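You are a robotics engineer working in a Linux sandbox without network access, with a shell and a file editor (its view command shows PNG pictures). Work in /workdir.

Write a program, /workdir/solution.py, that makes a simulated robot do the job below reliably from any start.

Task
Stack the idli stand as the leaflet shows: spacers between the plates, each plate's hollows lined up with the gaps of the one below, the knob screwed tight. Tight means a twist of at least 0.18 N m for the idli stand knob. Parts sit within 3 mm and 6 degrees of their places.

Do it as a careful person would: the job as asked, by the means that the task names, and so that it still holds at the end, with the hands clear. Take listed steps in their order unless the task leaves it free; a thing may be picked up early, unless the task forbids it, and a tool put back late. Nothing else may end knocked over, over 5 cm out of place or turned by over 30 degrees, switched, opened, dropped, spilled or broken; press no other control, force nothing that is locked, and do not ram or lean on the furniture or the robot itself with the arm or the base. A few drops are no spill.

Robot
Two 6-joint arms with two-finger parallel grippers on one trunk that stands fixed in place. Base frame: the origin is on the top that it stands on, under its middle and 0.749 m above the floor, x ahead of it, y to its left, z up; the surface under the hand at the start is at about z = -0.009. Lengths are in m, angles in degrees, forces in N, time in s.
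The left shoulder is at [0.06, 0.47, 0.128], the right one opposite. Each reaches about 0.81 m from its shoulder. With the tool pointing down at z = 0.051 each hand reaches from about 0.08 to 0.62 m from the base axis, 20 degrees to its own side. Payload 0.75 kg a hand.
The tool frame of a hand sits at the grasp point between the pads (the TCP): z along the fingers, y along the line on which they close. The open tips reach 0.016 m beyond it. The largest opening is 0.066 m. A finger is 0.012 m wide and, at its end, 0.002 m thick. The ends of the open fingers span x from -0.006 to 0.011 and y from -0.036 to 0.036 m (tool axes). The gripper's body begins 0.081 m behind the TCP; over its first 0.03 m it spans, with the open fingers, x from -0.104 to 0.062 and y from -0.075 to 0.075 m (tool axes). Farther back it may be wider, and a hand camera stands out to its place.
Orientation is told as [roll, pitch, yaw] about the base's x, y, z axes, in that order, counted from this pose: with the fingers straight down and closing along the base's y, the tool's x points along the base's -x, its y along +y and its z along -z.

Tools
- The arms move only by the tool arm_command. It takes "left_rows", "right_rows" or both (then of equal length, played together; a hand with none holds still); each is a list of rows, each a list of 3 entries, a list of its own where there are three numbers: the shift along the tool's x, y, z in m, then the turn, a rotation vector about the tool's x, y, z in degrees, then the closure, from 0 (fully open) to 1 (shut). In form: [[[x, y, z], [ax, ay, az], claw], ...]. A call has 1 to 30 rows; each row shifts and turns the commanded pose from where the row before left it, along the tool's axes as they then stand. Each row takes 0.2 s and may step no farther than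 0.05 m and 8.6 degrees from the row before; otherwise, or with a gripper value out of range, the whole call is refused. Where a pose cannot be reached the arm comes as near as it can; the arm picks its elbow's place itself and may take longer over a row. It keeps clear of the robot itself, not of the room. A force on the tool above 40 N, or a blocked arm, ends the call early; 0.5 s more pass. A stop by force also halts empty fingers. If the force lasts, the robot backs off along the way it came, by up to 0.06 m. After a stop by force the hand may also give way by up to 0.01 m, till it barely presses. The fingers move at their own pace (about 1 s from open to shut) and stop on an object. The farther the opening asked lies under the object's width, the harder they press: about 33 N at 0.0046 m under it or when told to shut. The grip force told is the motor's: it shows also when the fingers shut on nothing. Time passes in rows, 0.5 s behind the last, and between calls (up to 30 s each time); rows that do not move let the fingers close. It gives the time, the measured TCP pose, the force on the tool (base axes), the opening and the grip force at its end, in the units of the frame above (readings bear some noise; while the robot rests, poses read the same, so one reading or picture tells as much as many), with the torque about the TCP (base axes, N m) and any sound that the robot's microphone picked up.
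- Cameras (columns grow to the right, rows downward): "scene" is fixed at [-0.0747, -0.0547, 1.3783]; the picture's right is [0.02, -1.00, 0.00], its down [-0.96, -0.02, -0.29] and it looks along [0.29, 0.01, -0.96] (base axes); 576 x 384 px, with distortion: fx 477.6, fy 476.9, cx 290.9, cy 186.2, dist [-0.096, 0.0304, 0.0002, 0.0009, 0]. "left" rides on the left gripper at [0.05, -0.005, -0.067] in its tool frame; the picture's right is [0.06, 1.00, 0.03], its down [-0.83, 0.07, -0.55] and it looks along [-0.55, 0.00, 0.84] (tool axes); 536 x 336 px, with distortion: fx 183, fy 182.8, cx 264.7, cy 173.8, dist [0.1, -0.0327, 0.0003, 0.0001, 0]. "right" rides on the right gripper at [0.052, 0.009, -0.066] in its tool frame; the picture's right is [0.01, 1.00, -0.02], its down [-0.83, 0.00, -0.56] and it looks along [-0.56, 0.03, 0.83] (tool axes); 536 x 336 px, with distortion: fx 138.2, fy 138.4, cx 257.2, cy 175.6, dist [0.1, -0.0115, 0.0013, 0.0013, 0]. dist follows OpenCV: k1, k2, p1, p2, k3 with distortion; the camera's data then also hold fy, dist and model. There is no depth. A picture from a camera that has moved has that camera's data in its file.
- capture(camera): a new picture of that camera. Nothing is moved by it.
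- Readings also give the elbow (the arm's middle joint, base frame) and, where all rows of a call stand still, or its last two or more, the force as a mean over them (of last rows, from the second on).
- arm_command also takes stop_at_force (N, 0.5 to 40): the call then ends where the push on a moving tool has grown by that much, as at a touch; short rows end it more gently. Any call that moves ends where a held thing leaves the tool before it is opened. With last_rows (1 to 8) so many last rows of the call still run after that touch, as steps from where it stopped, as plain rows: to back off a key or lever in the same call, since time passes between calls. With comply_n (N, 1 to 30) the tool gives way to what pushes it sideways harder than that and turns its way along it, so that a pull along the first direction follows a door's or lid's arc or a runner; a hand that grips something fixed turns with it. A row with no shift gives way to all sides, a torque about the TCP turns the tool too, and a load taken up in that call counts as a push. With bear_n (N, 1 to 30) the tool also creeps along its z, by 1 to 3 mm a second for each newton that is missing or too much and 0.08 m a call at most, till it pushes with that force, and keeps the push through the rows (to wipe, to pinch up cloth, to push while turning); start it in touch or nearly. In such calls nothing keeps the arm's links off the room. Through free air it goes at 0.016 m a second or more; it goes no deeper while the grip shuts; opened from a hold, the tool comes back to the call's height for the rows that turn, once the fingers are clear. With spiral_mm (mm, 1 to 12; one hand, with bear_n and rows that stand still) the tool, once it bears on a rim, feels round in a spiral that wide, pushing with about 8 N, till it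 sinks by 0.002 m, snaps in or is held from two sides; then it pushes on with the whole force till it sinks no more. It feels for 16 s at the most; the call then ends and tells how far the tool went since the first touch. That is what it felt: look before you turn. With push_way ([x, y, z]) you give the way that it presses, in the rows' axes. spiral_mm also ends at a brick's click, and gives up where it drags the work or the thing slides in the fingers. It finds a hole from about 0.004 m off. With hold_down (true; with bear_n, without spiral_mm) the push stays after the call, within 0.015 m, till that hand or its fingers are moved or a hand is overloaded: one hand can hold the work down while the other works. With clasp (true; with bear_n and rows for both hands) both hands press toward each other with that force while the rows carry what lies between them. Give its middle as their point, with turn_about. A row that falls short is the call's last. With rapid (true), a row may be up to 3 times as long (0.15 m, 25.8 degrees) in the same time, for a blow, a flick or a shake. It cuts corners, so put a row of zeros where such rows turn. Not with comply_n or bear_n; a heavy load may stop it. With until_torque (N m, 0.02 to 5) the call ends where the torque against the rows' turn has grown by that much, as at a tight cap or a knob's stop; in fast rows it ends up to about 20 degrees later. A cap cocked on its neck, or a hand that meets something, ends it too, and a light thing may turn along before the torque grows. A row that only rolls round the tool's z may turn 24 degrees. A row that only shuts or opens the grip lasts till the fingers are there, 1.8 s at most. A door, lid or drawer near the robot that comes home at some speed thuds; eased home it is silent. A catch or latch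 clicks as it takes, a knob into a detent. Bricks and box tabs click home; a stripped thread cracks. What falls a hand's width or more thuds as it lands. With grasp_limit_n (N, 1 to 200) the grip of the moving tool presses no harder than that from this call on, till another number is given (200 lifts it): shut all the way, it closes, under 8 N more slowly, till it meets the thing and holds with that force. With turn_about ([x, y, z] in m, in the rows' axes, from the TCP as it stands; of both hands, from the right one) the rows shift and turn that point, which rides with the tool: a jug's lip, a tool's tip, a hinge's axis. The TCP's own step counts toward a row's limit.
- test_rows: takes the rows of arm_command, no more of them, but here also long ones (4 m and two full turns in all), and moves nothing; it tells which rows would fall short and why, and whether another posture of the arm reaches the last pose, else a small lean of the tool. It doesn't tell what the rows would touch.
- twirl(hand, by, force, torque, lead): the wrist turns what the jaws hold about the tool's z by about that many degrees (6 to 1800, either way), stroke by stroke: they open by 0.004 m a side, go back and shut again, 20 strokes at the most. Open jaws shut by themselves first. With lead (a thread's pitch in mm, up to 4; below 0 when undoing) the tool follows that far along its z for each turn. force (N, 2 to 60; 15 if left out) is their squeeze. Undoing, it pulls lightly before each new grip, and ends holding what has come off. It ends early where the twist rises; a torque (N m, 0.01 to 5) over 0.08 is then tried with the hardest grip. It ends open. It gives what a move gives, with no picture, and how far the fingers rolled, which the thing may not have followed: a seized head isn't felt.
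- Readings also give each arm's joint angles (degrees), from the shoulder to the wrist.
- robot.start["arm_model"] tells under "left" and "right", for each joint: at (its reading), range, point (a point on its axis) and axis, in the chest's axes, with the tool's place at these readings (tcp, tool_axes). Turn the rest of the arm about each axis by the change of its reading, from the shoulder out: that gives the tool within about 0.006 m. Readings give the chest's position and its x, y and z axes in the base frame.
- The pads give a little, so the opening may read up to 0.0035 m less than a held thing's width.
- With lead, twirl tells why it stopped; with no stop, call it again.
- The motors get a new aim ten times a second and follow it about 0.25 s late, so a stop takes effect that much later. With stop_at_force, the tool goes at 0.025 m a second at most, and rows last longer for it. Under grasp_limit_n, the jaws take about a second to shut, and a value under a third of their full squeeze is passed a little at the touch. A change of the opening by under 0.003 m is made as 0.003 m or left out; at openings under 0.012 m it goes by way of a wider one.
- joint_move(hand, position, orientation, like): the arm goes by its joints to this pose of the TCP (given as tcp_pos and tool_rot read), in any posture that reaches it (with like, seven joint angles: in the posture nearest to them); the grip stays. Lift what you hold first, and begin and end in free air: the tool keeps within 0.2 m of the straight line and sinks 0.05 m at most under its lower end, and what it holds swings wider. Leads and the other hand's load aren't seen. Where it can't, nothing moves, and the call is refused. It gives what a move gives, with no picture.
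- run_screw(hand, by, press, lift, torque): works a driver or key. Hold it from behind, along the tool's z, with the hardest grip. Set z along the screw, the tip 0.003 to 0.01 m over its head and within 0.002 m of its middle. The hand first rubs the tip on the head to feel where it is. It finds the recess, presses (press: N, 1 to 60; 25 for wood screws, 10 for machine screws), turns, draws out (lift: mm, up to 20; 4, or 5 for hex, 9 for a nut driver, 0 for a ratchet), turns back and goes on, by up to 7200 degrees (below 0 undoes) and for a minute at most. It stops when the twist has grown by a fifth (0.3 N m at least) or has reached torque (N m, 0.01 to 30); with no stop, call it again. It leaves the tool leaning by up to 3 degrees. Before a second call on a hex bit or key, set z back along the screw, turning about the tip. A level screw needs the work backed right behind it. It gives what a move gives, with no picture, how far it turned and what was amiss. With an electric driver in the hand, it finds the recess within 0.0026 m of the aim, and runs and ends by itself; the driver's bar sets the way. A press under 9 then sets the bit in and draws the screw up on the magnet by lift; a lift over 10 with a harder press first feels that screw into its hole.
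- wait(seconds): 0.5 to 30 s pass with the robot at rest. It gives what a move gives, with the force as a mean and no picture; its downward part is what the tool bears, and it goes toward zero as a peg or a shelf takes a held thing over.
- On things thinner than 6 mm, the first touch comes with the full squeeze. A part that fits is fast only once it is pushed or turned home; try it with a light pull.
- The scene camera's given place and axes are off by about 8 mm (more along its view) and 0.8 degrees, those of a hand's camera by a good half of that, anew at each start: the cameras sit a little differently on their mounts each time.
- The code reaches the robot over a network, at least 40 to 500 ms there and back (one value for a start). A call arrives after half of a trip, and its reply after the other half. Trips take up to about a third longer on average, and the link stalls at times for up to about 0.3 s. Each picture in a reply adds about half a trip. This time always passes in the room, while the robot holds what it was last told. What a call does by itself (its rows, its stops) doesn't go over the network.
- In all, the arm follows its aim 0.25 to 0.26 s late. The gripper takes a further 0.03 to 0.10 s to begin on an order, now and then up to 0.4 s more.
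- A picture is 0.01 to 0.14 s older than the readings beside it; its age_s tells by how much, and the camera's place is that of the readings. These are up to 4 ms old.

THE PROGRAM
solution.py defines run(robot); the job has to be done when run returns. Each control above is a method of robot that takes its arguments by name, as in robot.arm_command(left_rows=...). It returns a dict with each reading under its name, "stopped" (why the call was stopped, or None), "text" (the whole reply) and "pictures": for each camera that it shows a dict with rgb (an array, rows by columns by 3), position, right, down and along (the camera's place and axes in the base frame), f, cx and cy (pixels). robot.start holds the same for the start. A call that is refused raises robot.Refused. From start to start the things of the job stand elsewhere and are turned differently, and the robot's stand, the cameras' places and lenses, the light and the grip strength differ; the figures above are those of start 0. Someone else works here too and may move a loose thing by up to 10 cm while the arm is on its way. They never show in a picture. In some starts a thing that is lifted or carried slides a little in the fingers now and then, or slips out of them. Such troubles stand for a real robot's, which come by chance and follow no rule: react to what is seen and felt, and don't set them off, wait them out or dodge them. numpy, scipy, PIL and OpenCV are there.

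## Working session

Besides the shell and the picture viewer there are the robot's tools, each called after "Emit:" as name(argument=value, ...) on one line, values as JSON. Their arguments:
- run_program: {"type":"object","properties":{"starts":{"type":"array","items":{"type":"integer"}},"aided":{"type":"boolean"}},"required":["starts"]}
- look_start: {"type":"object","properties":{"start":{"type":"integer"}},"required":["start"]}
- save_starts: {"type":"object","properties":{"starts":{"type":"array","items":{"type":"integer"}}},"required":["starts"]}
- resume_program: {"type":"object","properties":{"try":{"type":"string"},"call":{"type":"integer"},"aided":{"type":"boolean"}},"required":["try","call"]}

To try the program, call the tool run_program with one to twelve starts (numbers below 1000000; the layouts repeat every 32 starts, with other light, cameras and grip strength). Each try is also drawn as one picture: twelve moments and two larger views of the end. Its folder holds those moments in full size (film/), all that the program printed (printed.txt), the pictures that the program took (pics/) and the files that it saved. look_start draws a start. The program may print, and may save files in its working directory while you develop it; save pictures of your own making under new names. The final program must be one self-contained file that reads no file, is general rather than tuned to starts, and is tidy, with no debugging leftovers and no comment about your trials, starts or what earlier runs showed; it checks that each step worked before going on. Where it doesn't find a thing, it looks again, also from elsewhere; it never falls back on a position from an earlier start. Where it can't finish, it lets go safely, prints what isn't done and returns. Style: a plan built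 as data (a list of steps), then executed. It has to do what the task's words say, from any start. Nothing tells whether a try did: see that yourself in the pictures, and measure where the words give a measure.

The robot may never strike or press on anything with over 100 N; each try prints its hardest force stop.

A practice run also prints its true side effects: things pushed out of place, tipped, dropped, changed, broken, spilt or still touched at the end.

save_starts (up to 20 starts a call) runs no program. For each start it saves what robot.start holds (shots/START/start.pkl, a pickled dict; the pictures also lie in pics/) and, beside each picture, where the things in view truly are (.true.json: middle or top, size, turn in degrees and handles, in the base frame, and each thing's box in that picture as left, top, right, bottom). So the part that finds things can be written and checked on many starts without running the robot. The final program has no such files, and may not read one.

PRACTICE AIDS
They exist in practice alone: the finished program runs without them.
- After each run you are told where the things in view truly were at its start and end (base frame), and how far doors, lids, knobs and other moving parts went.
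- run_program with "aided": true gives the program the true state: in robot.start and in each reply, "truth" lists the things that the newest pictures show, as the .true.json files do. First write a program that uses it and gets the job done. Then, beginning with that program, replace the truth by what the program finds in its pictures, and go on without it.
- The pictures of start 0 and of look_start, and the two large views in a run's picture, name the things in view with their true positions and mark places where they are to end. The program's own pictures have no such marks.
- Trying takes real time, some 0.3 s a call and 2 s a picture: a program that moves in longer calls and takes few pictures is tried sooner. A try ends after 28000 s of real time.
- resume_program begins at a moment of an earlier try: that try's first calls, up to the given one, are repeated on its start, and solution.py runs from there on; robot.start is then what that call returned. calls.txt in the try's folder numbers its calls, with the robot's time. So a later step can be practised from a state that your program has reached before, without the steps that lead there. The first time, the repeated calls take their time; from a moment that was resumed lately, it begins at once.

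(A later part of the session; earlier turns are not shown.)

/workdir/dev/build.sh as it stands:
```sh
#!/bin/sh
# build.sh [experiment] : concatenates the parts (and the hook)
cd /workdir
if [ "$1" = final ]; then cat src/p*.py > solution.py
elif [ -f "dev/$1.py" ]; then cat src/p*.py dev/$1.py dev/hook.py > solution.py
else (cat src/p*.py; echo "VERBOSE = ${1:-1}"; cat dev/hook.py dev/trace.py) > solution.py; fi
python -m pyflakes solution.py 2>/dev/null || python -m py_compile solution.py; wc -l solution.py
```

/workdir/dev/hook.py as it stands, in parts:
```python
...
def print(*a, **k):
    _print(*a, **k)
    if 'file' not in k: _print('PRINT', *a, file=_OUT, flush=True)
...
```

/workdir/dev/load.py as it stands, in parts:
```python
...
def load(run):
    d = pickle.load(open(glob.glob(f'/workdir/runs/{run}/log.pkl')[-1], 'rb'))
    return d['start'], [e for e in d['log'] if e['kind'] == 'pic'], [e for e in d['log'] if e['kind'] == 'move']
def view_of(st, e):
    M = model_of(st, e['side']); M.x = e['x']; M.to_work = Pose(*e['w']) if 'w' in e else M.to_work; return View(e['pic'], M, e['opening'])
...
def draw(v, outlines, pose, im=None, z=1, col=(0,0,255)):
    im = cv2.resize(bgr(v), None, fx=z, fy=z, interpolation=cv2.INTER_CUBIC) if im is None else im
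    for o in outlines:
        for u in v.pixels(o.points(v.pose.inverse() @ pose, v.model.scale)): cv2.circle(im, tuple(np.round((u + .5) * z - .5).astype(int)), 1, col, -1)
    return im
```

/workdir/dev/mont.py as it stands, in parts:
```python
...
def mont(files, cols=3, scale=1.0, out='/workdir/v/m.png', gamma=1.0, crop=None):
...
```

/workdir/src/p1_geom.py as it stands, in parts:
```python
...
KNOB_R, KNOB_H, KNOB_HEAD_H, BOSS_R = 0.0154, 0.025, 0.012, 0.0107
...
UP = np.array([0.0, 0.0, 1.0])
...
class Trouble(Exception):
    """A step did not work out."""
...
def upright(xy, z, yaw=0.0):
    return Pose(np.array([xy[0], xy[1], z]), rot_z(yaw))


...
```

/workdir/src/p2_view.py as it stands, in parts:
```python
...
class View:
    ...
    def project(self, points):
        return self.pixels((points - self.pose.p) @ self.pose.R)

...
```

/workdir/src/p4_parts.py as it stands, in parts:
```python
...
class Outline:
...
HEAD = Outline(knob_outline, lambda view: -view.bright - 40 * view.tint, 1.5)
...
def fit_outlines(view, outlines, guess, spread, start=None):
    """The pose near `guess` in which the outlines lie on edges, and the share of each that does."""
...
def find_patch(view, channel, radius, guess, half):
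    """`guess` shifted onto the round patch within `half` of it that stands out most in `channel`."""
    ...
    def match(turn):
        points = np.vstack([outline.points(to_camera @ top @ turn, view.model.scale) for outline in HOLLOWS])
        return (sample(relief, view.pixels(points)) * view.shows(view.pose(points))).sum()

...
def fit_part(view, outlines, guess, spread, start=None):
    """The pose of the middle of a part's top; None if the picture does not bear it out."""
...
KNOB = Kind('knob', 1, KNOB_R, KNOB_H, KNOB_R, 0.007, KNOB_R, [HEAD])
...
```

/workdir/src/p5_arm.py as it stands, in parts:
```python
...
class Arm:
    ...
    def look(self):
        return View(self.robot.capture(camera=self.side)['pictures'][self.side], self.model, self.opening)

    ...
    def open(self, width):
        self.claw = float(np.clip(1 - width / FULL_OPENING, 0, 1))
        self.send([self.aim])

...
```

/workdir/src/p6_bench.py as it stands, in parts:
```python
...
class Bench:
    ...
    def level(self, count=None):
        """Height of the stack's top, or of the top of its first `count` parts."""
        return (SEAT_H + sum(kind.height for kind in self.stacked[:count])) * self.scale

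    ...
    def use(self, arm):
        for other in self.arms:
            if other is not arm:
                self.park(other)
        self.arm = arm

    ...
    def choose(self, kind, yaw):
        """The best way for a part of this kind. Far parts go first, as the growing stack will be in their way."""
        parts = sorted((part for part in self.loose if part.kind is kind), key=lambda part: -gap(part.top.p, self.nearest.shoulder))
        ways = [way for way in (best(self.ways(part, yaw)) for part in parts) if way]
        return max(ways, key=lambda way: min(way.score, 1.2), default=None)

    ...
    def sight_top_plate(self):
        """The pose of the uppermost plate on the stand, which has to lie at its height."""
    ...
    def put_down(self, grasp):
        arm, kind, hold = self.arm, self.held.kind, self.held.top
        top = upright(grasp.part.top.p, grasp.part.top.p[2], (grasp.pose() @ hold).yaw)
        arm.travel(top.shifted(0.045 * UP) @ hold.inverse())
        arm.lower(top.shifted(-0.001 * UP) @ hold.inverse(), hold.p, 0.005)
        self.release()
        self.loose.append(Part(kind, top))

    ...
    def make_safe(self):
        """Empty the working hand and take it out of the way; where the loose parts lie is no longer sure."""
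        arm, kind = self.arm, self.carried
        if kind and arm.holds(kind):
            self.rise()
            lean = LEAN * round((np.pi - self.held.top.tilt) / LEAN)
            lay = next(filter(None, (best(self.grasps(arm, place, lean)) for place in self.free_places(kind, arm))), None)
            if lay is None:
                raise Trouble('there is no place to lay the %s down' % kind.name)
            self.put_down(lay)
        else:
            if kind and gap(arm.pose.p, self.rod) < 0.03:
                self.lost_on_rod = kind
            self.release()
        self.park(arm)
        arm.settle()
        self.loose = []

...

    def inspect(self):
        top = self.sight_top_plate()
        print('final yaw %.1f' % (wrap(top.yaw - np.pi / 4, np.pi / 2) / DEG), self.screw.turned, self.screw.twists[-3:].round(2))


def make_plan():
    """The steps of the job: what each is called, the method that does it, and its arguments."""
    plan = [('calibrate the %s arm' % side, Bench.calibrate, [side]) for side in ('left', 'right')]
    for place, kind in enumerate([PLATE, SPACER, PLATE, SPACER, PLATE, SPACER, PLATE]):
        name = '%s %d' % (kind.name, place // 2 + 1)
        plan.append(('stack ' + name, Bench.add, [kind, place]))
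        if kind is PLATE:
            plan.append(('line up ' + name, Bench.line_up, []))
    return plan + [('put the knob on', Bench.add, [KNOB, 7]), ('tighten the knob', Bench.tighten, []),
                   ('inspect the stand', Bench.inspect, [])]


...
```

```bash
cd /workdir && python - <<'E'
import re
p='src/p6_bench.py'; s=open(p).read()
s=s.replace("""            self.put_down(lay)
            grasp = self.choose(kind, yaw)
""","""            self.put_down(lay)
            self.use(self.nearest)
            grasp = self.choose(kind, yaw)
""")
old=s[s.index("    def inspect(self):"):s.index("def make_plan")]
new='''    def inspect(self):
        """See that the top plate is still in its place and that the knob sits down on it."""
        self.sight_top_plate()
        seat = upright(self.rod, self.level())
        top = fit_part(self.arm.look(), KNOB.outlines, seat, [0.0007, 0.0007, 0.006] + [0.005] * 3)
        if top is None or top.p[2] > seat.p[2] + 0.004:
            raise Trouble('the knob does not show screwed down on the top plate')


'''
s=s.replace(old,new)
open(p,'w').write(s)
E
sh dev/build.sh 1
cat > dev/sum.py <<'E'
"""sum.py RUN : one block per start with troubles and the last fits"""
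import sys,glob,re
for d in sorted(glob.glob('/workdir/runs/%s_*'%sys.argv[1])):
    L=open(d+'/trace.txt').read().split('\n')
    print(d.split('/')[-1], 'relay',sum('> put_down' in l for l in L),'lineup',sum('> grip_upper' in l for l in L),'retry',sum('< sight_held' in l for l in L)-sum('> thread' in l for l in L)-sum('> grip_upper' in l for l in L), [l for l in L if '< fit_outlines' in l][-1][16:].split('>')[1])
    for l in L:
        if l.startswith('!') or 'Error' in l: print('     ',l[:160])
E
```

```text
1507 solution.py
```

Emit:
run_program(starts=[55,71,66,72,93,69,70,74], aided=true)

```text
start 55: the program ran to its end; ended at 1230 s after 887 calls; force stops 0; side effects: none; picture: runs/025_start55/film.png
truly, at the start (base frame, m): idli plate middle [0.342, 0.223, 0.02], turned -172.0 degrees; steel spacer middle [0.297, 0.083, 0.014], turned 79.0 degrees; idli plate middle [0.426, -0.255, 0.02], turned 113.0 degrees; steel spacer middle [0.286, 0.029, 0.014], turned -76.0 degrees; idli plate middle [0.434, 0.049, 0.02], turned -52.0 degrees; steel spacer middle [0.244, -0.206, 0.014], turned -15.0 degrees; idli plate middle [0.266, -0.388, 0.02], turned -125.0 degrees; idli stand knob middle [0.245, -0.254, 0.02], turned 90.0 degrees; idli stand foot middle [0.33, -0.085, 0.097], turned -95.0 degrees; blue work board middle [0.368, -0.089, 0.005], turned -95.0 degrees; idli stand leaflet middle [0.641, -0.112, 0.125], turned -95.0 degrees
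truly, at the end (base frame, m): idli plate middle [0.33, -0.087, 0.125], turned 178.0 degrees; idli plate middle [0.358, -0.18, 0.046], turned 113.0 degrees; idli plate middle [0.329, -0.087, 0.049], turned -97.0 degrees; steel spacer middle [0.329, -0.087, 0.144], turned -55.0 degrees; idli plate middle [0.33, -0.087, 0.087], turned -47.0 degrees; idli stand knob middle [0.245, -0.254, 0.02], turned 90.0 degrees; green checked napkin middle [0.208, -0.681, 0.014], its own corners [[0.314, -0.715, -0.003], [0.303, -0.614, -0.003], [0.118, -0.664, -0.003], [0.215, -0.797, -0.001]], 29% lying open; steel liner middle [0.617, -0.457, 0.028], turned -95.0 degrees; red chapati box middle [0.576, -0.714, 0.026], turned -93.0 degrees
stack spacer 1: stopped in row 6 (right hand): the held thing left the tool; the commanded pose is now the measured one
stack plate 2: stopped in row 15 (right hand): the held thing left the tool; the commanded pose is now the measured one
stack plate 3: the plate does not lie as it was seen
stack plate 3: the plate does not lie as it was seen
stack plate 3: the plate does not lie as it was seen
stack plate 3: the plate does not lie as it was seen
stack plate 4: no plate is found that a hand can take
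stack plate 4: no plate is found that a hand can take
stack plate 4: no plate is found that a hand can take
stack plate 4: the plate does not lie as it was seen
stack plate 4: the plate does not lie as it was seen
Not done: stack plate 4, line up plate 4, put the knob on, tighten the knob, inspect the stand

start 71: the program ran to its end; ended at 911 s after 751 calls; force stops 0; side effects: none; picture: runs/025_start71/film.png
truly, at the start (base frame, m): idli plate middle [0.337, 0.263, 0.023], turned 25.0 degrees; steel spacer middle [0.276, 0.133, 0.018], turned -120.0 degrees; idli plate middle [0.405, -0.216, 0.023], turned -65.0 degrees; steel spacer middle [0.27, 0.063, 0.018], turned 121.0 degrees; idli plate middle [0.45, 0.073, 0.023], turned -43.0 degrees; steel spacer middle [0.234, -0.177, 0.018], turned -58.0 degrees; idli plate middle [0.269, -0.385, 0.023], turned 108.0 degrees; idli stand knob middle [0.239, -0.248, 0.024], turned -162.0 degrees; idli stand foot middle [0.32, -0.061, 0.104], turned -95.0 degrees; blue work board middle [0.36, -0.064, 0.008], turned -95.0 degrees; idli stand leaflet middle [0.634, -0.089, 0.135], turned -95.0 degrees
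truly, at the end (base frame, m): idli plate middle [0.317, -0.061, 0.17], turned 39.0 degrees; idli plate middle [0.317, -0.061, 0.053], turned -7.0 degrees; idli plate middle [0.317, -0.061, 0.092], turned -51.0 degrees; idli plate middle [0.316, -0.061, 0.131], turned 173.0 degrees; idli stand knob middle [0.317, -0.061, 0.195], turned 114.0 degrees; green checked napkin middle [0.197, -0.656, 0.017], its own corners [[0.303, -0.691, 0.0], [0.292, -0.59, 0.0], [0.107, -0.639, 0.0], [0.203, -0.773, 0.002]], 29% lying open; steel liner middle [0.607, -0.433, 0.034], turned -95.0 degrees; red chapati box middle [0.554, -0.69, 0.032], turned -95.0 degrees
The stand is stacked and its knob is tight.

start 66: the program ran to its end; ended at 873 s after 748 calls; force stops 0; side effects: none; picture: runs/025_start66/film.png
truly, at the start (base frame, m): idli plate middle [0.239, 0.282, 0.019], turned 42.0 degrees; steel spacer middle [0.204, 0.156, 0.014], turned 19.0 degrees; idli plate middle [0.414, -0.161, 0.019], turned -43.0 degrees; steel spacer middle [0.216, 0.092, 0.014], turned 136.0 degrees; idli plate middle [0.381, 0.156, 0.019], turned -65.0 degrees; steel spacer middle [0.236, -0.118, 0.014], turned 116.0 degrees; idli plate middle [0.305, -0.321, 0.019], turned -75.0 degrees; idli stand knob middle [0.251, -0.171, 0.02], turned -146.0 degrees; idli stand foot middle [0.285, -0.016, 0.098], turned -85.0 degrees; blue work board middle [0.324, -0.012, 0.005], turned -85.0 degrees; idli stand leaflet middle [0.597, 0.014, 0.121], turned -85.0 degrees; steel liner middle [0.636, -0.329, 0.028], turned -85.0 degrees
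truly, at the end (base frame, m): idli plate middle [0.283, -0.016, 0.049], turned 2.0 degrees; idli plate middle [0.284, -0.016, 0.125], turned 2.0 degrees; steel spacer middle [0.283, -0.016, 0.106], turned 165.0 degrees; idli plate middle [0.283, -0.016, 0.087], turned -132.0 degrees; idli plate middle [0.284, -0.016, 0.163], turned -43.0 degrees; idli stand knob middle [0.284, -0.016, 0.188], turned 96.0 degrees; green checked napkin middle [0.274, -0.624, 0.014], its own corners [[0.385, -0.638, -0.004], [0.355, -0.541, -0.004], [0.182, -0.623, -0.004], [0.302, -0.737, -0.001]], 29% lying open; red chapati box middle [0.631, -0.591, 0.026], turned -85.0 degrees; steel liner middle [0.636, -0.329, 0.028], turned -85.0 degrees
stack spacer 3: the spacer does not go onto the rod
The stand is stacked and its knob is tight.

start 72: the program ran to its end; ended at 1004 s after 735 calls; force stops 0; side effects: none; picture: runs/025_start72/film.png
truly, at the start (base frame, m): idli plate middle [0.266, 0.134, 0.017], turned 47.0 degrees; steel spacer middle [0.227, 0.013, 0.012], turned 0.0 degrees; idli plate middle [0.391, -0.333, 0.017], turned -101.0 degrees; steel spacer middle [0.214, -0.047, 0.012], turned 88.0 degrees; idli plate middle [0.382, -0.029, 0.017], turned 77.0 degrees; steel spacer middle [0.221, -0.283, 0.012], turned 171.0 degrees; idli plate middle [0.254, -0.48, 0.017], turned -44.0 degrees; idli stand knob middle [0.224, -0.326, 0.018], turned 67.0 degrees; idli stand foot middle [0.28, -0.171, 0.095], turned -89.0 degrees; blue work board middle [0.319, -0.17, 0.003], turned -89.0 degrees; steel liner middle [0.603, -0.512, 0.027], turned -89.0 degrees; green checked napkin middle [0.217, -0.776, 0.012], its own corners [[0.327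, -0.799, -0.006], [0.305, -0.7, -0.006], [0.126, -0.767, -0.006], [0.236, -0.891, -0.003]], 29% lying open
truly, at the end (base frame, m): idli plate middle [0.279, -0.173, 0.046], turned 0.0 degrees; steel spacer middle [0.279, -0.173, 0.065], turned -12.0 degrees; idli plate middle [0.279, -0.173, 0.121], turned -91.0 degrees; steel spacer middle [0.279, -0.173, 0.102], turned 142.0 degrees; idli plate middle [0.278, -0.173, 0.084], turned 45.0 degrees; steel spacer middle [0.279, -0.173, 0.14], turned 132.0 degrees; idli plate middle [0.279, -0.173, 0.159], turned -44.0 degrees; idli stand knob middle [0.279, -0.173, 0.183], turned 87.0 degrees; idli stand foot middle [0.279, -0.173, 0.095], turned -90.0 degrees; steel liner middle [0.603, -0.512, 0.027], turned -89.0 degrees; blue work board middle [0.318, -0.171, 0.003], turned -89.0 degrees; green checked napkin middle [0.217, -0.776, 0.012], its own corners [[0.327, -0.799, -0.006], [0.305, -0.7, -0.006], [0.126, -0.767, -0.006], [0.236, -0.891, -0.003]], 29% lying open
stack spacer 1: stopped in row 6 (right hand): the held thing left the tool; the commanded pose is now the measured one
stack plate 4: stopped in row 6 (right hand): the held thing left the tool; the commanded pose is now the measured one
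The stand is stacked and its knob is tight.

start 93: the program ran to its end; ended at 613 s after 349 calls; force stops 0; side effects: none; picture: runs/025_start93/film.png
truly, at the start (base frame, m): idli plate middle [0.281, 0.128, 0.016], turned 48.0 degrees; steel spacer middle [0.25, -0.014, 0.011], turned 12.0 degrees; idli plate middle [0.413, -0.324, 0.016], turned 146.0 degrees; steel spacer middle [0.245, -0.057, 0.011], turned 162.0 degrees; idli plate middle [0.379, -0.027, 0.016], turned -143.0 degrees; steel spacer middle [0.252, -0.315, 0.011], turned 101.0 degrees; idli plate middle [0.286, -0.503, 0.016], turned 83.0 degrees; idli stand knob middle [0.255, -0.379, 0.017], turned -177.0 degrees; idli stand foot middle [0.313, -0.189, 0.095], turned -88.0 degrees; blue work board middle [0.352, -0.188, 0.001], turned -88.0 degrees
truly, at the end (base frame, m): idli plate middle [0.313, -0.188, 0.045], turned 1.0 degrees; steel spacer middle [0.269, -0.019, 0.015], turned 86.0 degrees; idli plate middle [0.413, -0.324, 0.016], turned 146.0 degrees; steel spacer middle [0.245, -0.057, 0.011], turned 162.0 degrees; idli plate middle [0.379, -0.027, 0.016], turned -143.0 degrees; steel spacer middle [0.252, -0.315, 0.011], turned 101.0 degrees; idli plate middle [0.286, -0.503, 0.016], turned 83.0 degrees; idli stand knob middle [0.255, -0.379, 0.017], turned -177.0 degrees; idli stand foot middle [0.313, -0.188, 0.095], turned -88.0 degrees; blue work board middle [0.352, -0.188, 0.001], turned -88.0 degrees; green checked napkin middle [0.259, -0.794, 0.01], its own corners [[0.369, -0.816, -0.007], [0.346, -0.717, -0.007], [0.168, -0.787, -0.007], [0.28, -0.909, -0.005]], 29% lying open; steel liner middle [0.641, -0.525, 0.025], turned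 -88.0 degrees
stack plate 1: stopped in row 5 (right hand): the held thing left the tool; the commanded pose is now the measured one
stack spacer 1: stopped in row 6 (right hand): the held thing left the tool; the commanded pose is now the measured one
stack spacer 1: the spacer does not lie as it was seen
stack spacer 1: the spacer does not lie as it was seen
stack spacer 1: the spacer does not lie as it was seen
stack spacer 1: the spacer does not lie as it was seen
Not done: stack spacer 1, stack plate 2, line up plate 2, stack spacer 2, stack plate 3, line up plate 3, stack spacer 3, stack plate 4, line up plate 4, put the knob on, tighten the knob, inspect the stand

start 69: the program ran to its end; ended at 1088 s after 922 calls; force stops 0; side effects: none; picture: runs/025_start69/film.png
truly, at the start (base frame, m): idli plate middle [0.249, 0.216, 0.015], turned -43.0 degrees; steel spacer middle [0.193, 0.088, 0.01], turned 47.0 degrees; idli plate middle [0.414, -0.231, 0.015], turned 41.0 degrees; steel spacer middle [0.221, 0.021, 0.01], turned -81.0 degrees; idli plate middle [0.379, 0.066, 0.015], turned -173.0 degrees; steel spacer middle [0.249, -0.194, 0.01], turned 150.0 degrees; idli plate middle [0.286, -0.363, 0.015], turned 31.0 degrees; idli stand knob middle [0.233, -0.259, 0.015], turned 25.0 degrees; idli stand foot middle [0.288, -0.092, 0.091], turned -87.0 degrees; blue work board middle [0.325, -0.09, 0.001], turned -87.0 degrees; idli stand leaflet middle [0.599, -0.073, 0.123], turned -87.0 degrees
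truly, at the end (base frame, m): idli plate middle [0.286, -0.095, 0.153], turned -43.0 degrees; steel spacer middle [0.287, -0.095, 0.061], turned 9.0 degrees; idli plate middle [0.286, -0.095, 0.08], turned 49.0 degrees; steel spacer middle [0.286, -0.095, 0.098], turned -22.0 degrees; idli plate middle [0.287, -0.095, 0.043], turned -175.0 degrees; steel spacer middle [0.286, -0.095, 0.135], turned 118.0 degrees; idli plate middle [0.287, -0.095, 0.117], turned 94.0 degrees; idli stand knob middle [0.287, -0.094, 0.177], turned -21.0 degrees; green checked napkin middle [0.254, -0.7, 0.01], its own corners [[0.364, -0.718, -0.008], [0.338, -0.62, -0.008], [0.162, -0.696, -0.008], [0.278, -0.814, -0.005]], 29% lying open; steel liner middle [0.626, -0.417, 0.026], turned -87.0 degrees
stack plate 2: the plate did not get down to its seat
stack plate 4: stopped in row 7 (left hand): the held thing left the tool; the commanded pose is now the measured one
The stand is stacked and its knob is tight.

start 70: the program ran to its end; ended at 887 s after 690 calls; force stops 0; side effects: none; picture: runs/025_start70/film.png
truly, at the start (base frame, m): idli plate middle [0.309, 0.181, 0.019], turned -91.0 degrees; steel spacer middle [0.265, 0.03, 0.014], turned 178.0 degrees; idli plate middle [0.412, -0.273, 0.019], turned 121.0 degrees; steel spacer middle [0.246, -0.01, 0.014], turned -179.0 degrees; idli plate middle [0.411, 0.025, 0.019], turned -121.0 degrees; steel spacer middle [0.23, -0.232, 0.014], turned 103.0 degrees; idli plate middle [0.263, -0.403, 0.019], turned -8.0 degrees; idli stand knob middle [0.227, -0.291, 0.02], turned 160.0 degrees; idli stand foot middle [0.309, -0.117, 0.094], turned -93.0 degrees; blue work board middle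 [0.346, -0.119, 0.006], turned -93.0 degrees; idli stand leaflet middle [0.619, -0.131, 0.121], turned -93.0 degrees; steel liner middle [0.609, -0.476, 0.027], turned -93.0 degrees
truly, at the end (base frame, m): idli plate middle [0.308, -0.118, 0.155], turned -51.0 degrees; steel spacer middle [0.308, -0.119, 0.065], turned -147.0 degrees; idli plate middle [0.307, -0.119, 0.083], turned 129.0 degrees; steel spacer middle [0.308, -0.119, 0.101], turned -123.0 degrees; idli plate middle [0.308, -0.119, 0.047], turned -93.0 degrees; steel spacer middle [0.308, -0.118, 0.137], turned 143.0 degrees; idli plate middle [0.308, -0.119, 0.119], turned -6.0 degrees; idli stand knob middle [0.308, -0.118, 0.178], turned 177.0 degrees; green checked napkin middle [0.209, -0.717, 0.015], its own corners [[0.317, -0.747, -0.003], [0.302, -0.646, -0.003], [0.119, -0.704, -0.003], [0.221, -0.833, 0.0]], 29% lying open; steel liner middle [0.609, -0.476, 0.027], turned -93.0 degrees; idli stand foot middle [0.308, -0.118, 0.094], turned -94.0 degrees; blue work board middle [0.345, -0.119, 0.006], turned -93.0 degrees
The stand is stacked and its knob is tight.

start 74: the program ran to its end; ended at 947 s after 603 calls; force stops 0; side effects: none; picture: runs/025_start74/film.png
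truly, at the start (base frame, m): idli plate middle [0.265, 0.195, 0.023], turned -61.0 degrees; steel spacer middle [0.215, 0.065, 0.018], turned 180.0 degrees; idli plate middle [0.426, -0.255, 0.023], turned 155.0 degrees; steel spacer middle [0.219, -0.022, 0.018], turned 2.0 degrees; idli plate middle [0.38, 0.054, 0.023], turned 6.0 degrees; steel spacer middle [0.218, -0.228, 0.018], turned 10.0 degrees; idli plate middle [0.269, -0.402, 0.023], turned 155.0 degrees; idli stand knob middle [0.225, -0.301, 0.024], turned 112.0 degrees; idli stand foot middle [0.294, -0.109, 0.101], turned -87.0 degrees; blue work board middle [0.332, -0.107, 0.009], turned -87.0 degrees; steel liner middle [0.632, -0.434, 0.03], turned -87.0 degrees; idli stand leaflet middle [0.607, -0.09, 0.135], turned -87.0 degrees; red chapati box middle [0.612, -0.684, 0.028], turned -91.0 degrees; green checked napkin middle [0.259, -0.716, 0.017], its own corners [[0.37, -0.735, 0.0], [0.344, -0.636, 0.0], [0.168, -0.712, 0.0], [0.284, -0.83, 0.003]], 29% lying open
truly, at the end (base frame, m): idli plate middle [0.294, -0.112, 0.165], turned -41.0 degrees; steel spacer middle [0.293, -0.112, 0.071], turned 159.0 degrees; idli plate middle [0.293, -0.112, 0.09], turned 140.0 degrees; steel spacer middle [0.294, -0.112, 0.109], turned 70.0 degrees; idli plate middle [0.293, -0.112, 0.052], turned 2.0 degrees; steel spacer middle [0.293, -0.111, 0.146], turned 48.0 degrees; idli plate middle [0.294, -0.111, 0.127], turned -175.0 degrees; idli stand knob middle [0.225, -0.302, 0.024], turned 112.0 degrees; green checked napkin middle [0.259, -0.716, 0.017], its own corners [[0.37, -0.735, 0.0], [0.344, -0.636, 0.0], [0.168, -0.712, 0.0], [0.284, -0.83, 0.003]], 29% lying open; steel liner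 middle [0.632, -0.434, 0.03], turned -87.0 degrees; idli stand foot middle [0.294, -0.111, 0.101], turned -88.0 degrees
put the knob on: the knob does not lie as it was seen
put the knob on: the knob does not lie as it was seen
put the knob on: the knob does not lie as it was seen
put the knob on: the knob does not lie as it was seen
put the knob on: the knob does not lie as it was seen
Not done: put the knob on, tighten the knob, inspect the stand
```

```bash
cd /workdir && python dev/sum.py 025 | cut -c1-150; for s in 55 72 93 69; do echo == $s; grep -B2 "held thing left" runs/025_start$s/trace.txt | grep "^      m" | cut -c1-130; done
```

```text
025_start55 relay 1 lineup 3 retry -2  d[-2.9 21.4 -0.4] [0.4 0.  0.1 0.2 0.2 0.2 0.2]
      ! TROUBLE in pick stopped in row 6 (right hand): the held thing left the tool; the commanded pose is now the measured one
      ! TROUBLE in thread stopped in row 15 (right hand): the held thing left the tool; the commanded pose is now the measured one
      ! TROUBLE in close_on the fingers did not close on the plate
      ! TROUBLE in pick the plate does not lie as it was seen
      ! TROUBLE in pick the plate does not lie as it was seen
      ! TROUBLE in pick the plate does not lie as it was seen
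      ! TROUBLE in pick the plate does not lie as it was seen
      ! TROUBLE in add no plate is found that a hand can take
      ! TROUBLE in add no plate is found that a hand can take
      ! TROUBLE in add no plate is found that a hand can take
      ! TROUBLE in pick the plate does not lie as it was seen
      ! TROUBLE in pick the plate does not lie as it was seen
025_start66 relay 1 lineup 0 retry 4  d[ 0.1 -0.3 -1.4] [0.8]
      ! TROUBLE in thread the spacer does not go onto the rod
025_start69 relay 2 lineup 2 retry 1  d[ 0.1  0.6 -2.3] [0.9]
      ! TROUBLE in thread the plate did not get down to its seat
      ! TROUBLE in pick stopped in row 7 (left hand): the held thing left the tool; the commanded pose is now the measured one
025_start70 relay 1 lineup 0 retry 2  d[-0.1  0.2 -2.9] [0.8]
025_start71 relay 1 lineup 0 retry 1  d[-0.2  0.4 -1.1] [0.8]
025_start72 relay 0 lineup 0 retry 2  d[ 0.   0.2 -0.4] [0.9]
      ! TROUBLE in pick stopped in row 6 (right hand): the held thing left the tool; the commanded pose is now the measured one
      ! TROUBLE in pick stopped in row 6 (right hand): the held thing left the tool; the commanded pose is now the measured one
025_start74 relay 1 lineup 0 retry 0  d[-11.2  -0.4  -0.4] [0.1]
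      ! TROUBLE in pick the knob does not lie as it was seen
      ! TROUBLE in pick the knob does not lie as it was seen
      ! TROUBLE in pick the knob does not lie as it was seen
      ! TROUBLE in pick the knob does not lie as it was seen
      ! TROUBLE in pick the knob does not lie as it was seen
025_start93 relay 0 lineup 0 retry -2  d[20.7  0.8  0.4] [0.2 0.1]
      ! TROUBLE in thread stopped in row 5 (right hand): the held thing left the tool; the commanded pose is now the measured one
      ! TROUBLE in thread stopped in row 6 (right hand): the held thing left the tool; the commanded pose is now the measured one
      ! TROUBLE in pick the spacer does not lie as it was seen
      ! TROUBLE in pick the spacer does not lie as it was seen
      ! TROUBLE in pick the spacer does not lie as it was seen
      ! TROUBLE in pick the spacer does not lie as it was seen
== 55
      m r pick/close_on/open 200.6 [-50.4 162.7  21.6] lead [-1.2  0.7 -2.5] F [0.2, -0.3, 2.5] M 0.0 op 0.0209   
      m r add/pick/go 203.0 [-52.5 159.4  48.6] lead [ 2.2  3.2 18.2] F [-0.1, 1.9, 1.1] M -0.02 op 0.0 stopped in row 6 (right ha
      m r add/pick/go 324.8 [ 103.7 -167.9   62. ] lead [ 6.8  4.1 16.4] F [2.2, 0.6, -5.2] M 0.06 op 0.0209   
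      m r thread/travel/go 328.8 [ 10.7 -27.3 238.6] lead [-12.2  23.4  -1.2] F [1.3, 1.0, 0.6] M 0.0 op 0.0 stopped in row 15 (ri
== 72
      m r pick/close_on/open 212.9 [-53.6 181.2  20.3] lead [-2.3  1.8  1.2] F [0.8, 1.2, 1.7] M 0.03 op 0.0205   
      m r add/pick/go 215.5 [-54.9 175.1  48.7] lead [ 0.9  6.3 17.5] F [0.7, 0.3, -0.5] M -0.01 op 0.0 stopped in row 6 (right ha
      m r pick/close_on/open 594.1 [ -30.8 -310.9   32.3] lead [ 1.   1.  -0.3] F [0.6, -0.9, 0.2] M 0.0 op 0.0208   
      m r add/pick/go 596.5 [ -36.8 -309.2   70.9] lead [ 5.5 -2.6  7.2] F [0.2, 0.1, 0.9] M 0.05 op 0.0 stopped in row 6 (right h
== 93
      m r add/pick/go 155.0 [-25.9 308.2  46. ] lead [ 1.3  6.7 32.6] F [-0.5, 2.1, -5.0] M -0.04 op 0.0217   
      m r thread/travel/go 157.2 [-29.3 299.5 146. ] lead [  25.5 -300.3   93.8] F [2.2, 6.2, 1.4] M 0.01 op 0.0 stopped in row 5 
      m r add/pick/go 305.8 [-62.  166.3  45.7] lead [ 3.   6.5 20.8] F [0.1, 0.7, -4.5] M 0.03 op 0.021   
      m r thread/travel/go 308.3 [-58.6 170.5 164.2] lead [  55.9 -171.4   63.5] F [1.2, 1.5, 1.7] M 0.0 op 0.0 stopped in row 6 (
== 69
      m l pick/close_on/open 562.9 [-20.5 312.2  32.3] lead [-1.2  5.1 -7. ] F [0.9, -2.0, 3.9] M 0.0 op 0.0205   
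      m l add/pick/go 565.5 [-22.8 313.2  75.9] lead [ 2.8 -0.9  1.8] F [-1.1, -0.2, 1.3] M 0.09 op 0.0 stopped in row 7 (left han
```

View /workdir/runs/025_start55/film.png

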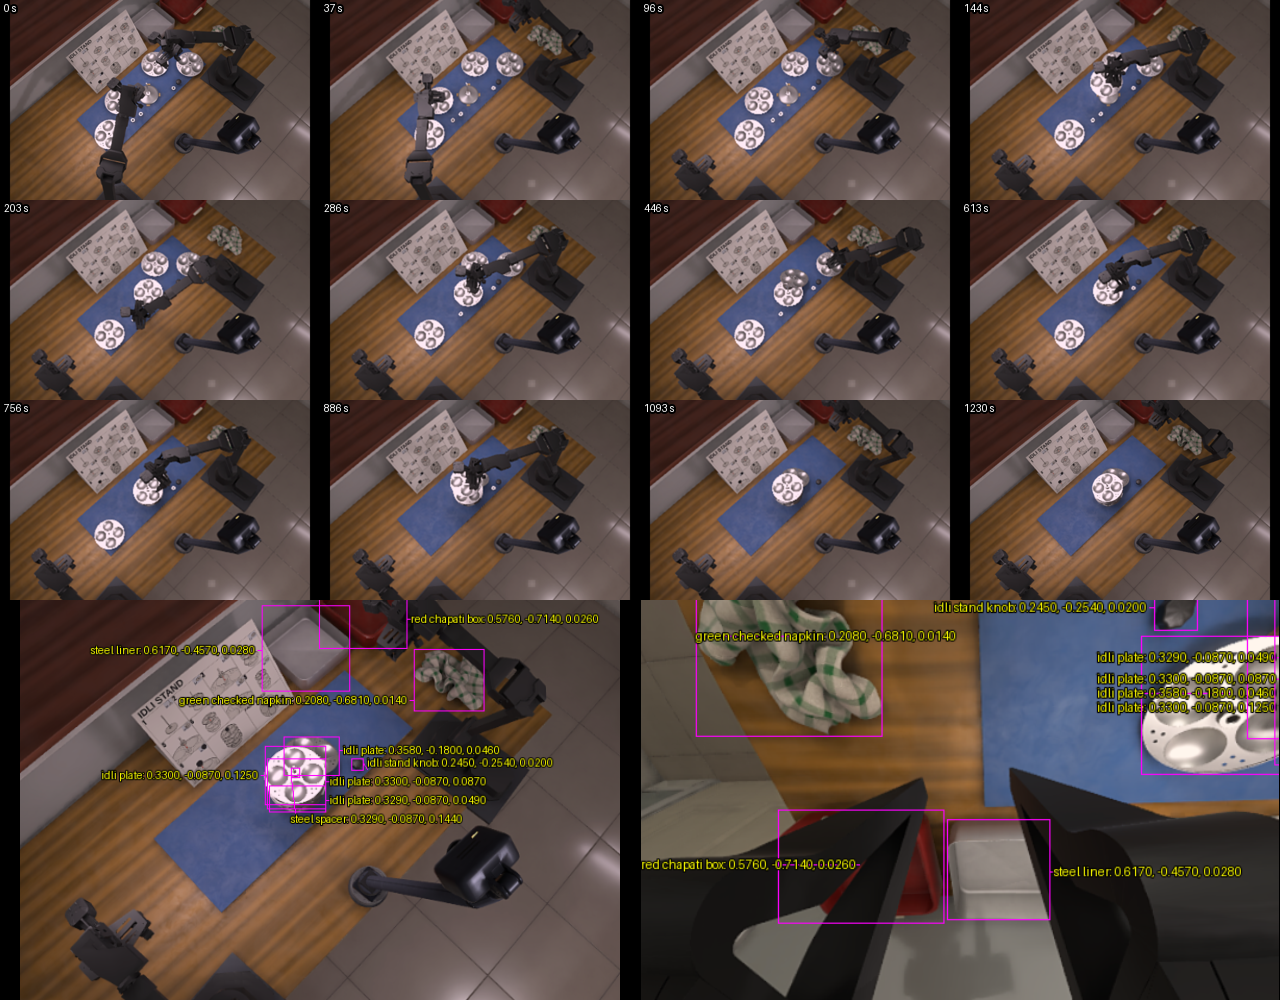

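```bash
cd /workdir && cat dev/pics.py dev/load.py; grep -v "^      m" runs/025_start74/trace.txt | grep -A7 "> pick.*knob" | cut -c1-200 | head -24
```

```text
exec(open('/workdir/dev/load.py').read())
import argparse
ap = argparse.ArgumentParser(); ap.add_argument('run'); ap.add_argument('k', type=int, nargs='+'); ap.add_argument('-c', type=int, default=3); ap.add_argument('-s', type=float, default=1); ap.add_argument('-g', type=float, default=1); ap.add_argument('--crop', type=lambda s: [int(x) for x in s.split(',')]); ap.add_argument('-t', default=None)
a = ap.parse_args(); st, P, Mv = load(a.run); ims = []
for k in a.k:
    im = P[k]['pic']['rgb'][:, :, ::-1].copy(); o = a.crop or (0, 0)
    cv2.putText(im, str(k), (o[0] + 3, o[1] + 12), 0, 0.45, (0, 255, 255), 1); ims.append(im)
    if a.t: print(k, P[k]['t'], [(t['name'], t['centre'], t['yaw'], t.get('tilt')) for t in P[k]['truth'] or [] if a.t in t['name']])
mont(ims, a.c, a.s, gamma=a.g, crop=a.crop)
import glob, pickle, sys, time, json
sys.path.insert(0, '/workdir/dev')
from mont import mont
for _f in sorted(glob.glob('/workdir/src/p*.py')): exec(compile(open(_f).read(), _f, 'exec'))
np.set_printoptions(precision=4, suppress=True, linewidth=200)
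def model_of(start, h):
    return Model(Chain(start['arm_model'][h], np.array(start['chest position'])), read_pose(start, h).inverse() @ camera_pose(start['pictures'][h]))
def load(run):
    d = pickle.load(open(glob.glob(f'/workdir/runs/{run}/log.pkl')[-1], 'rb'))
    return d['start'], [e for e in d['log'] if e['kind'] == 'pic'], [e for e in d['log'] if e['kind'] == 'move']
def view_of(st, e):
    M = model_of(st, e['side']); M.x = e['x']; M.to_work = Pose(*e['w']) if 'w' in e else M.to_work; return View(e['pic'], M, e['opening'])
def bgr(v): return v.rgb[:, :, ::-1].astype(np.uint8).copy()
def draw(v, outlines, pose, im=None, z=1, col=(0,0,255)):
    im = cv2.resize(bgr(v), None, fx=z, fy=z, interpolation=cv2.INTER_CUBIC) if im is None else im
    for o in outlines:
        for u in v.pixels(o.points(v.pose.inverse() @ pose, v.model.scale)): cv2.circle(im, tuple(np.round((u + .5) * z - .5).astype(int)), 1, col, -1)
    return im
> pick (right knob<[ -79.  -188.2   25.2] y0.0 t0.0> score 3.8 askew -32 lean 30 reach 0.23) t 697.5
   [pic 87 pick call 450]
  < fit_outlines <[ -94.5 -193.9   24.6] y0.0 t0.0> d[-15.5  -5.7  -0.5] [0.]
! TROUBLE in pick the knob does not lie as it was seen
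PRINT put the knob on: the knob does not lie as it was seen
> make_safe () t 705.6
> add (knob, 7) t 716.6
> take_stock () t 716.6
--
> pick (right knob<[ -78.8 -188.6   25.2] y0.0 t0.0> score 3.8 askew -32 lean 30 reach 0.23) t 756.2
   [pic 100 pick call 481]
  < fit_outlines <[ -88.7 -188.4   24.7] y0.0 t0.0> d[-9.9  0.1 -0.4] [0.1]
! TROUBLE in pick the knob does not lie as it was seen
PRINT put the knob on: the knob does not lie as it was seen
> make_safe () t 763.0
> add (knob, 7) t 773.9
> take_stock () t 773.9
--
> pick (right knob<[ -78.8 -189.    25.2] y0.0 t0.0> score 3.8 askew -32 lean 30 reach 0.23) t 813.6
   [pic 113 pick call 512]
  < fit_outlines <[-100.7 -190.2   24.6] y-0.0 t0.0> d[-21.9  -1.2  -0.5] [0.1]
! TROUBLE in pick the knob does not lie as it was seen
PRINT put the knob on: the knob does not lie as it was seen
> make_safe () t 820.5
```

```bash
cd /workdir && python dev/pics.py 025_start74 87 100 -c 2 -s 1.2 -t knob
```

```text
87 705.6 [('idli stand knob', [0.225, -0.302, 0.024], 112.0, 0)]
100 763.0 [('idli stand knob', [0.225, -0.302, 0.024], 112.0, 0)]
```

View /workdir/v/m.png

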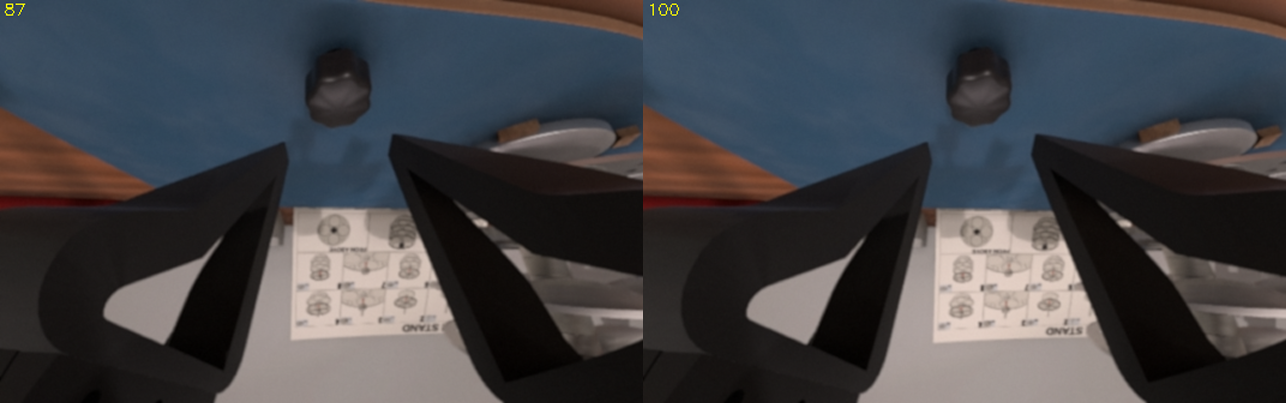

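```bash
cd /workdir && cat > dev/kn.py <<'E'
exec(open('/workdir/dev/load.py').read())
import re
cases=[]
for d in sorted(glob.glob('/workdir/runs/02[1-9]_*')):
    try: L=[l for l in open(d+'/trace.txt') if not l.startswith('      m')]
    except: continue
    idx=[i for i,l in enumerate(L) if l.startswith('> pick') and 'knob' in l][:1]
    if not idx: continue
    st,P,Mv=load(d.split('/')[-1]); i=idx[0]
    num=lambda s:np.array([float(x) for x in s.split()])/1000
    ref=num(re.search(r'<\[(.*?)\]',L[i]).group(1))
    for j in range(i,len(L)-1):
        m=re.match(r'   \[pic (\d+) (pick|sight_held|inspect)',L[j])
        if m and 'fit_outlines' in L[j+1]:
            fit=num(re.search(r'<\[(.*?)\]',L[j+1]).group(1)); dd=num(re.search(r'd\[(.*?)\]',L[j+1]).group(1))
            cases.append((d[-11:],m.group(2),int(m.group(1)),view_of(st,P[int(m.group(1))]),fit-dd))
        if 'TROUBLE' in L[j]: break
chans=[lambda v:-v.bright-40*v.tint, lambda v:-0.5*v.bright-70*v.tint, lambda v:-0.35*v.bright-80*v.tint]
for d,by,k,v,g in cases:
    o=[]
    for c in chans:
        HEAD.channel=c; G=upright(g,g[2])
        half,sp={'pick':(0.024,[0.01,0.01,0.0015,.006,.006,.05]),'sight_held':(0.001,[0.002]*3+[.025,.025,.05]),'inspect':(0.001,[.0007,.0007,.006]+[.005]*3)}[by]
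        s=find_patch(v,c,KNOB_R,G,half); p,sh=fit_outlines(v,[HEAD],G,sp,s)
        o.append('%5.1f %5.1f %5.1f s%.2f'%(*((p.p-g)*1000),sh[0]))
    print(d,by[:7].ljust(7),'%3d'%k,' | '.join(o))
E
python dev/kn.py
```

```text
022_start38 pick    108  -0.2  -2.3  -0.7 s0.83 |  -0.2  -1.6  -1.5 s0.73 |  -0.2   0.2  -2.7 s0.71
022_start38 pick    109  -0.3   1.1  -0.9 s0.77 |  -0.3   2.2  -1.5 s0.73 |  -0.3   2.6  -1.7 s0.75
022_start38 sight_h 110   1.7   3.2  -1.7 s0.95 |   1.7   3.1  -1.6 s0.92 |   1.7   3.0  -1.6 s0.89
022_start45 pick     88   1.3   1.6  -2.8 s0.77 |   1.5   1.8  -3.1 s0.73 |   0.7   1.4  -2.6 s0.67
022_start45 pick     89 -21.9 -11.5  -0.9 s0.17 |   2.1   1.0  -0.3 s0.85 |   2.4   1.1  -0.5 s0.85
022_start45 sight_h  90   0.4   1.0   0.9 s0.89 |   0.1   0.4   1.4 s0.91 |   0.1   0.2   1.5 s0.88
022_start50 pick     99   0.9   0.8  -1.9 s0.83 |   0.4   0.9  -2.5 s0.81 |   0.4   0.8  -2.6 s0.77
022_start50 pick    100  15.1  -0.3  -0.6 s0.23 |  16.5  -8.8  -0.4 s0.15 |  -1.8   0.5  -1.3 s0.79
022_start50 sight_h 101   1.8   2.3  -0.6 s0.89 |   1.7   2.4  -0.9 s0.89 |   1.7   2.3  -0.9 s0.89
022_start50 sight_h 102   0.2   0.0  -0.6 s0.86 |   0.1   0.1  -0.9 s0.86 |  -0.0   0.2  -1.0 s0.89
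024_start58 pick     98  -4.2  -3.3  -0.7 s0.75 |  -3.9  -2.9  -1.3 s0.77 |  -3.8  -2.9  -1.4 s0.77
024_start58 pick     99   1.5   1.0  -0.8 s0.85 |   2.2   1.5  -1.3 s0.90 |   2.3   1.5  -1.5 s0.90
024_start58 sight_h 100   0.4   1.6   1.4 s0.86 |   0.2   1.4   1.7 s0.83 |   1.2   1.6   1.4 s0.74
024_start58 sight_h 101   0.3  -0.1  -0.3 s0.86 |  -0.0  -0.1  -0.3 s0.89 |   0.7   0.4  -0.6 s0.78
025_start66 pick    107   1.5   1.0  -2.1 s0.79 |   1.6   0.7  -2.4 s0.79 |   2.3   1.0  -3.0 s0.75
025_start66 pick    108 -23.5  -2.1  -0.3 s0.17 |   2.8   1.5  -1.0 s0.88 |   3.7   1.7  -1.5 s0.85
025_start66 sight_h 109   1.1   0.6   0.1 s0.89 |   1.1   0.4   0.3 s0.89 |   1.1   0.3   0.3 s0.89
025_start66 inspect 112   0.1  -0.3  -1.4 s0.83 |   0.1  -0.3  -1.2 s0.85 |   0.1  -0.3  -1.1 s0.85
025_start69 pick    125   1.2  -0.7  -2.5 s0.79 |   4.9   0.2  -4.8 s0.83 |   5.1   0.2  -5.1 s0.79
025_start69 pick    126   4.6   0.9  -1.3 s0.85 |   6.2   1.2  -2.0 s0.85 |   6.4   1.2  -2.1 s0.83
025_start69 sight_h 127   2.1   2.3  -0.9 s0.89 |   2.1   2.2  -0.9 s0.89 |   2.1   1.9  -0.8 s0.84
025_start69 sight_h 128   0.3   0.1  -0.4 s0.89 |   0.3   0.0  -0.4 s0.89 |   0.2  -0.1  -0.4 s0.89
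025_start69 inspect 131   0.1   0.6  -2.1 s0.90 |   0.0   0.6  -2.0 s0.90 |   0.1   0.6  -1.9 s0.92
025_start70 pick     87  -1.6  -3.2  -1.0 s0.82 |  -1.6  -2.1  -2.0 s0.88 |  -1.6  -2.1  -2.0 s0.82
025_start70 pick     88  -0.8   0.5  -0.9 s0.65 |  -0.7   1.6  -1.4 s0.69 |  -0.4   2.6  -2.0 s0.73
025_start70 sight_h  89  -0.4  -0.8   1.3 s0.66 |  -0.1  -0.3   1.0 s0.63 |  -0.2  -0.5   1.1 s0.63
025_start70 sight_h  90   0.3   0.3  -0.6 s0.67 |   0.2   0.0  -0.3 s0.64 |  -0.0  -0.2  -0.2 s0.64
025_start70 sight_h  91   0.1  -0.1  -0.3 s0.72 |   0.1  -0.1  -0.3 s0.67 |   0.0  -0.3  -0.2 s0.64
025_start70 inspect  94  -0.1   0.2  -2.8 s0.81 |  -0.2   0.0  -2.4 s0.83 |  -0.3  -0.1  -2.1 s0.81
025_start71 pick     87   1.8   0.1  -2.6 s0.85 |   0.7  -0.3  -2.1 s0.81 |   1.4  -0.1  -2.8 s0.77
025_start71 pick     88   2.3   0.5  -1.0 s0.81 |   3.3   0.8  -1.6 s0.85 |   3.6   0.9  -1.8 s0.88
025_start71 sight_h  89   0.1   1.4  -0.2 s0.89 |   0.2   1.4  -0.2 s0.89 |   0.3   1.4  -0.2 s0.89
025_start71 sight_h  90   0.0   0.3  -0.2 s0.86 |   0.0   0.3  -0.2 s0.86 |   0.1   0.3  -0.2 s0.86
025_start71 inspect  93  -0.2   0.4  -1.1 s0.85 |  -0.2   0.4  -1.0 s0.85 |  -0.3   0.3  -0.8 s0.83
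025_start72 pick    115   0.1  -0.0  -2.7 s0.88 |   0.5  -0.3  -3.1 s0.79 |   1.1  -0.2  -3.6 s0.83
025_start72 pick    116   0.8  -0.7  -0.2 s0.83 |   2.5  -1.2  -1.2 s0.79 |   2.8  -1.0  -1.3 s0.85
025_start72 sight_h 117   0.8   0.8  -0.9 s0.80 |   0.7   0.7  -0.8 s0.83 |   0.6   0.7  -0.8 s0.77
025_start72 inspect 120   0.0   0.2  -0.4 s0.92 |   0.1   0.2  -0.5 s0.92 |  -0.1   0.2  -1.6 s0.83
025_start74 pick     87 -17.3  -6.3  -0.0 s0.08 |   0.2   0.6  -2.1 s0.81 |   0.5   0.7  -2.5 s0.83
```

```bash
cd /workdir && cat > dev/kn2.py <<'E'
s=open('/workdir/dev/kn.py').read(); exec(s[:s.index('chans=')])
HEAD.channel=lambda v:-0.45*v.bright-75*v.tint
SP={'pick':(0.006,[0.01,0.01,0.0015,.006,.006,.05]),'sight_held':(0.001,[0.002]*3+[.025,.025,.05]),'inspect':(0.001,[.0007,.0007,.006]+[.005]*3)}
ims=[]
for d,by,k,v,g in cases:
    if d[-2:] not in ('69','70','66'): continue
    G=upright(g,g[2]); half,sp=SP[by]
    p,sh=fit_outlines(v,[HEAD],G,sp,find_patch(v,HEAD.channel,KNOB_R,G,half))
    im=draw(v,[HEAD],p,z=3); c=(v.project(p.p-0.008*UP)*3).astype(int)
    im=cv2.copyMakeBorder(im,150,150,150,150,cv2.BORDER_CONSTANT)
    ims.append(im[c[1]:c[1]+300,c[0]:c[0]+300])
mont(ims[:15],5,0.9,gamma=0.6)
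E
cat dev/mont.py; python dev/kn2.py
```

```text
import sys, cv2, numpy as np
def mont(files, cols=3, scale=1.0, out='/workdir/v/m.png', gamma=1.0, crop=None):
    ims = []
    for f in files:
        im = cv2.imread(f) if isinstance(f, str) else f
        if crop: im = im[crop[1]:crop[3], crop[0]:crop[2]]
        im = cv2.resize(im, None, fx=scale, fy=scale, interpolation=cv2.INTER_CUBIC if scale > 1 else cv2.INTER_AREA)
        im = (255 * (im / 255.) ** gamma).astype(np.uint8)
        if isinstance(f, str): cv2.putText(im, f.split('/')[-1][:-4], (3, 12), 0, 0.45, (0, 255, 255), 1)
        ims.append(im)
    H = max(i.shape[0] for i in ims); W = max(i.shape[1] for i in ims)
    rows = (len(ims) + cols - 1) // cols
    M = np.zeros((rows * H, cols * W, 3), np.uint8)
    for k, im in enumerate(ims):
        M[k // cols * H:k // cols * H + im.shape[0], k % cols * W:k % cols * W + im.shape[1]] = im
    cv2.imwrite(out, M)
if __name__ == '__main__':
    import argparse
    ap = argparse.ArgumentParser(); ap.add_argument('files', nargs='+'); ap.add_argument('-c', type=int, default=3); ap.add_argument('-s', type=float, default=1); ap.add_argument('-g', type=float, default=1); ap.add_argument('--crop', type=lambda s: [int(x) for x in s.split(',')]); ap.add_argument('-o', default='/workdir/v/m.png')
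    a = ap.parse_args(); mont(a.files, a.c, a.s, a.o, a.g, a.crop)
```

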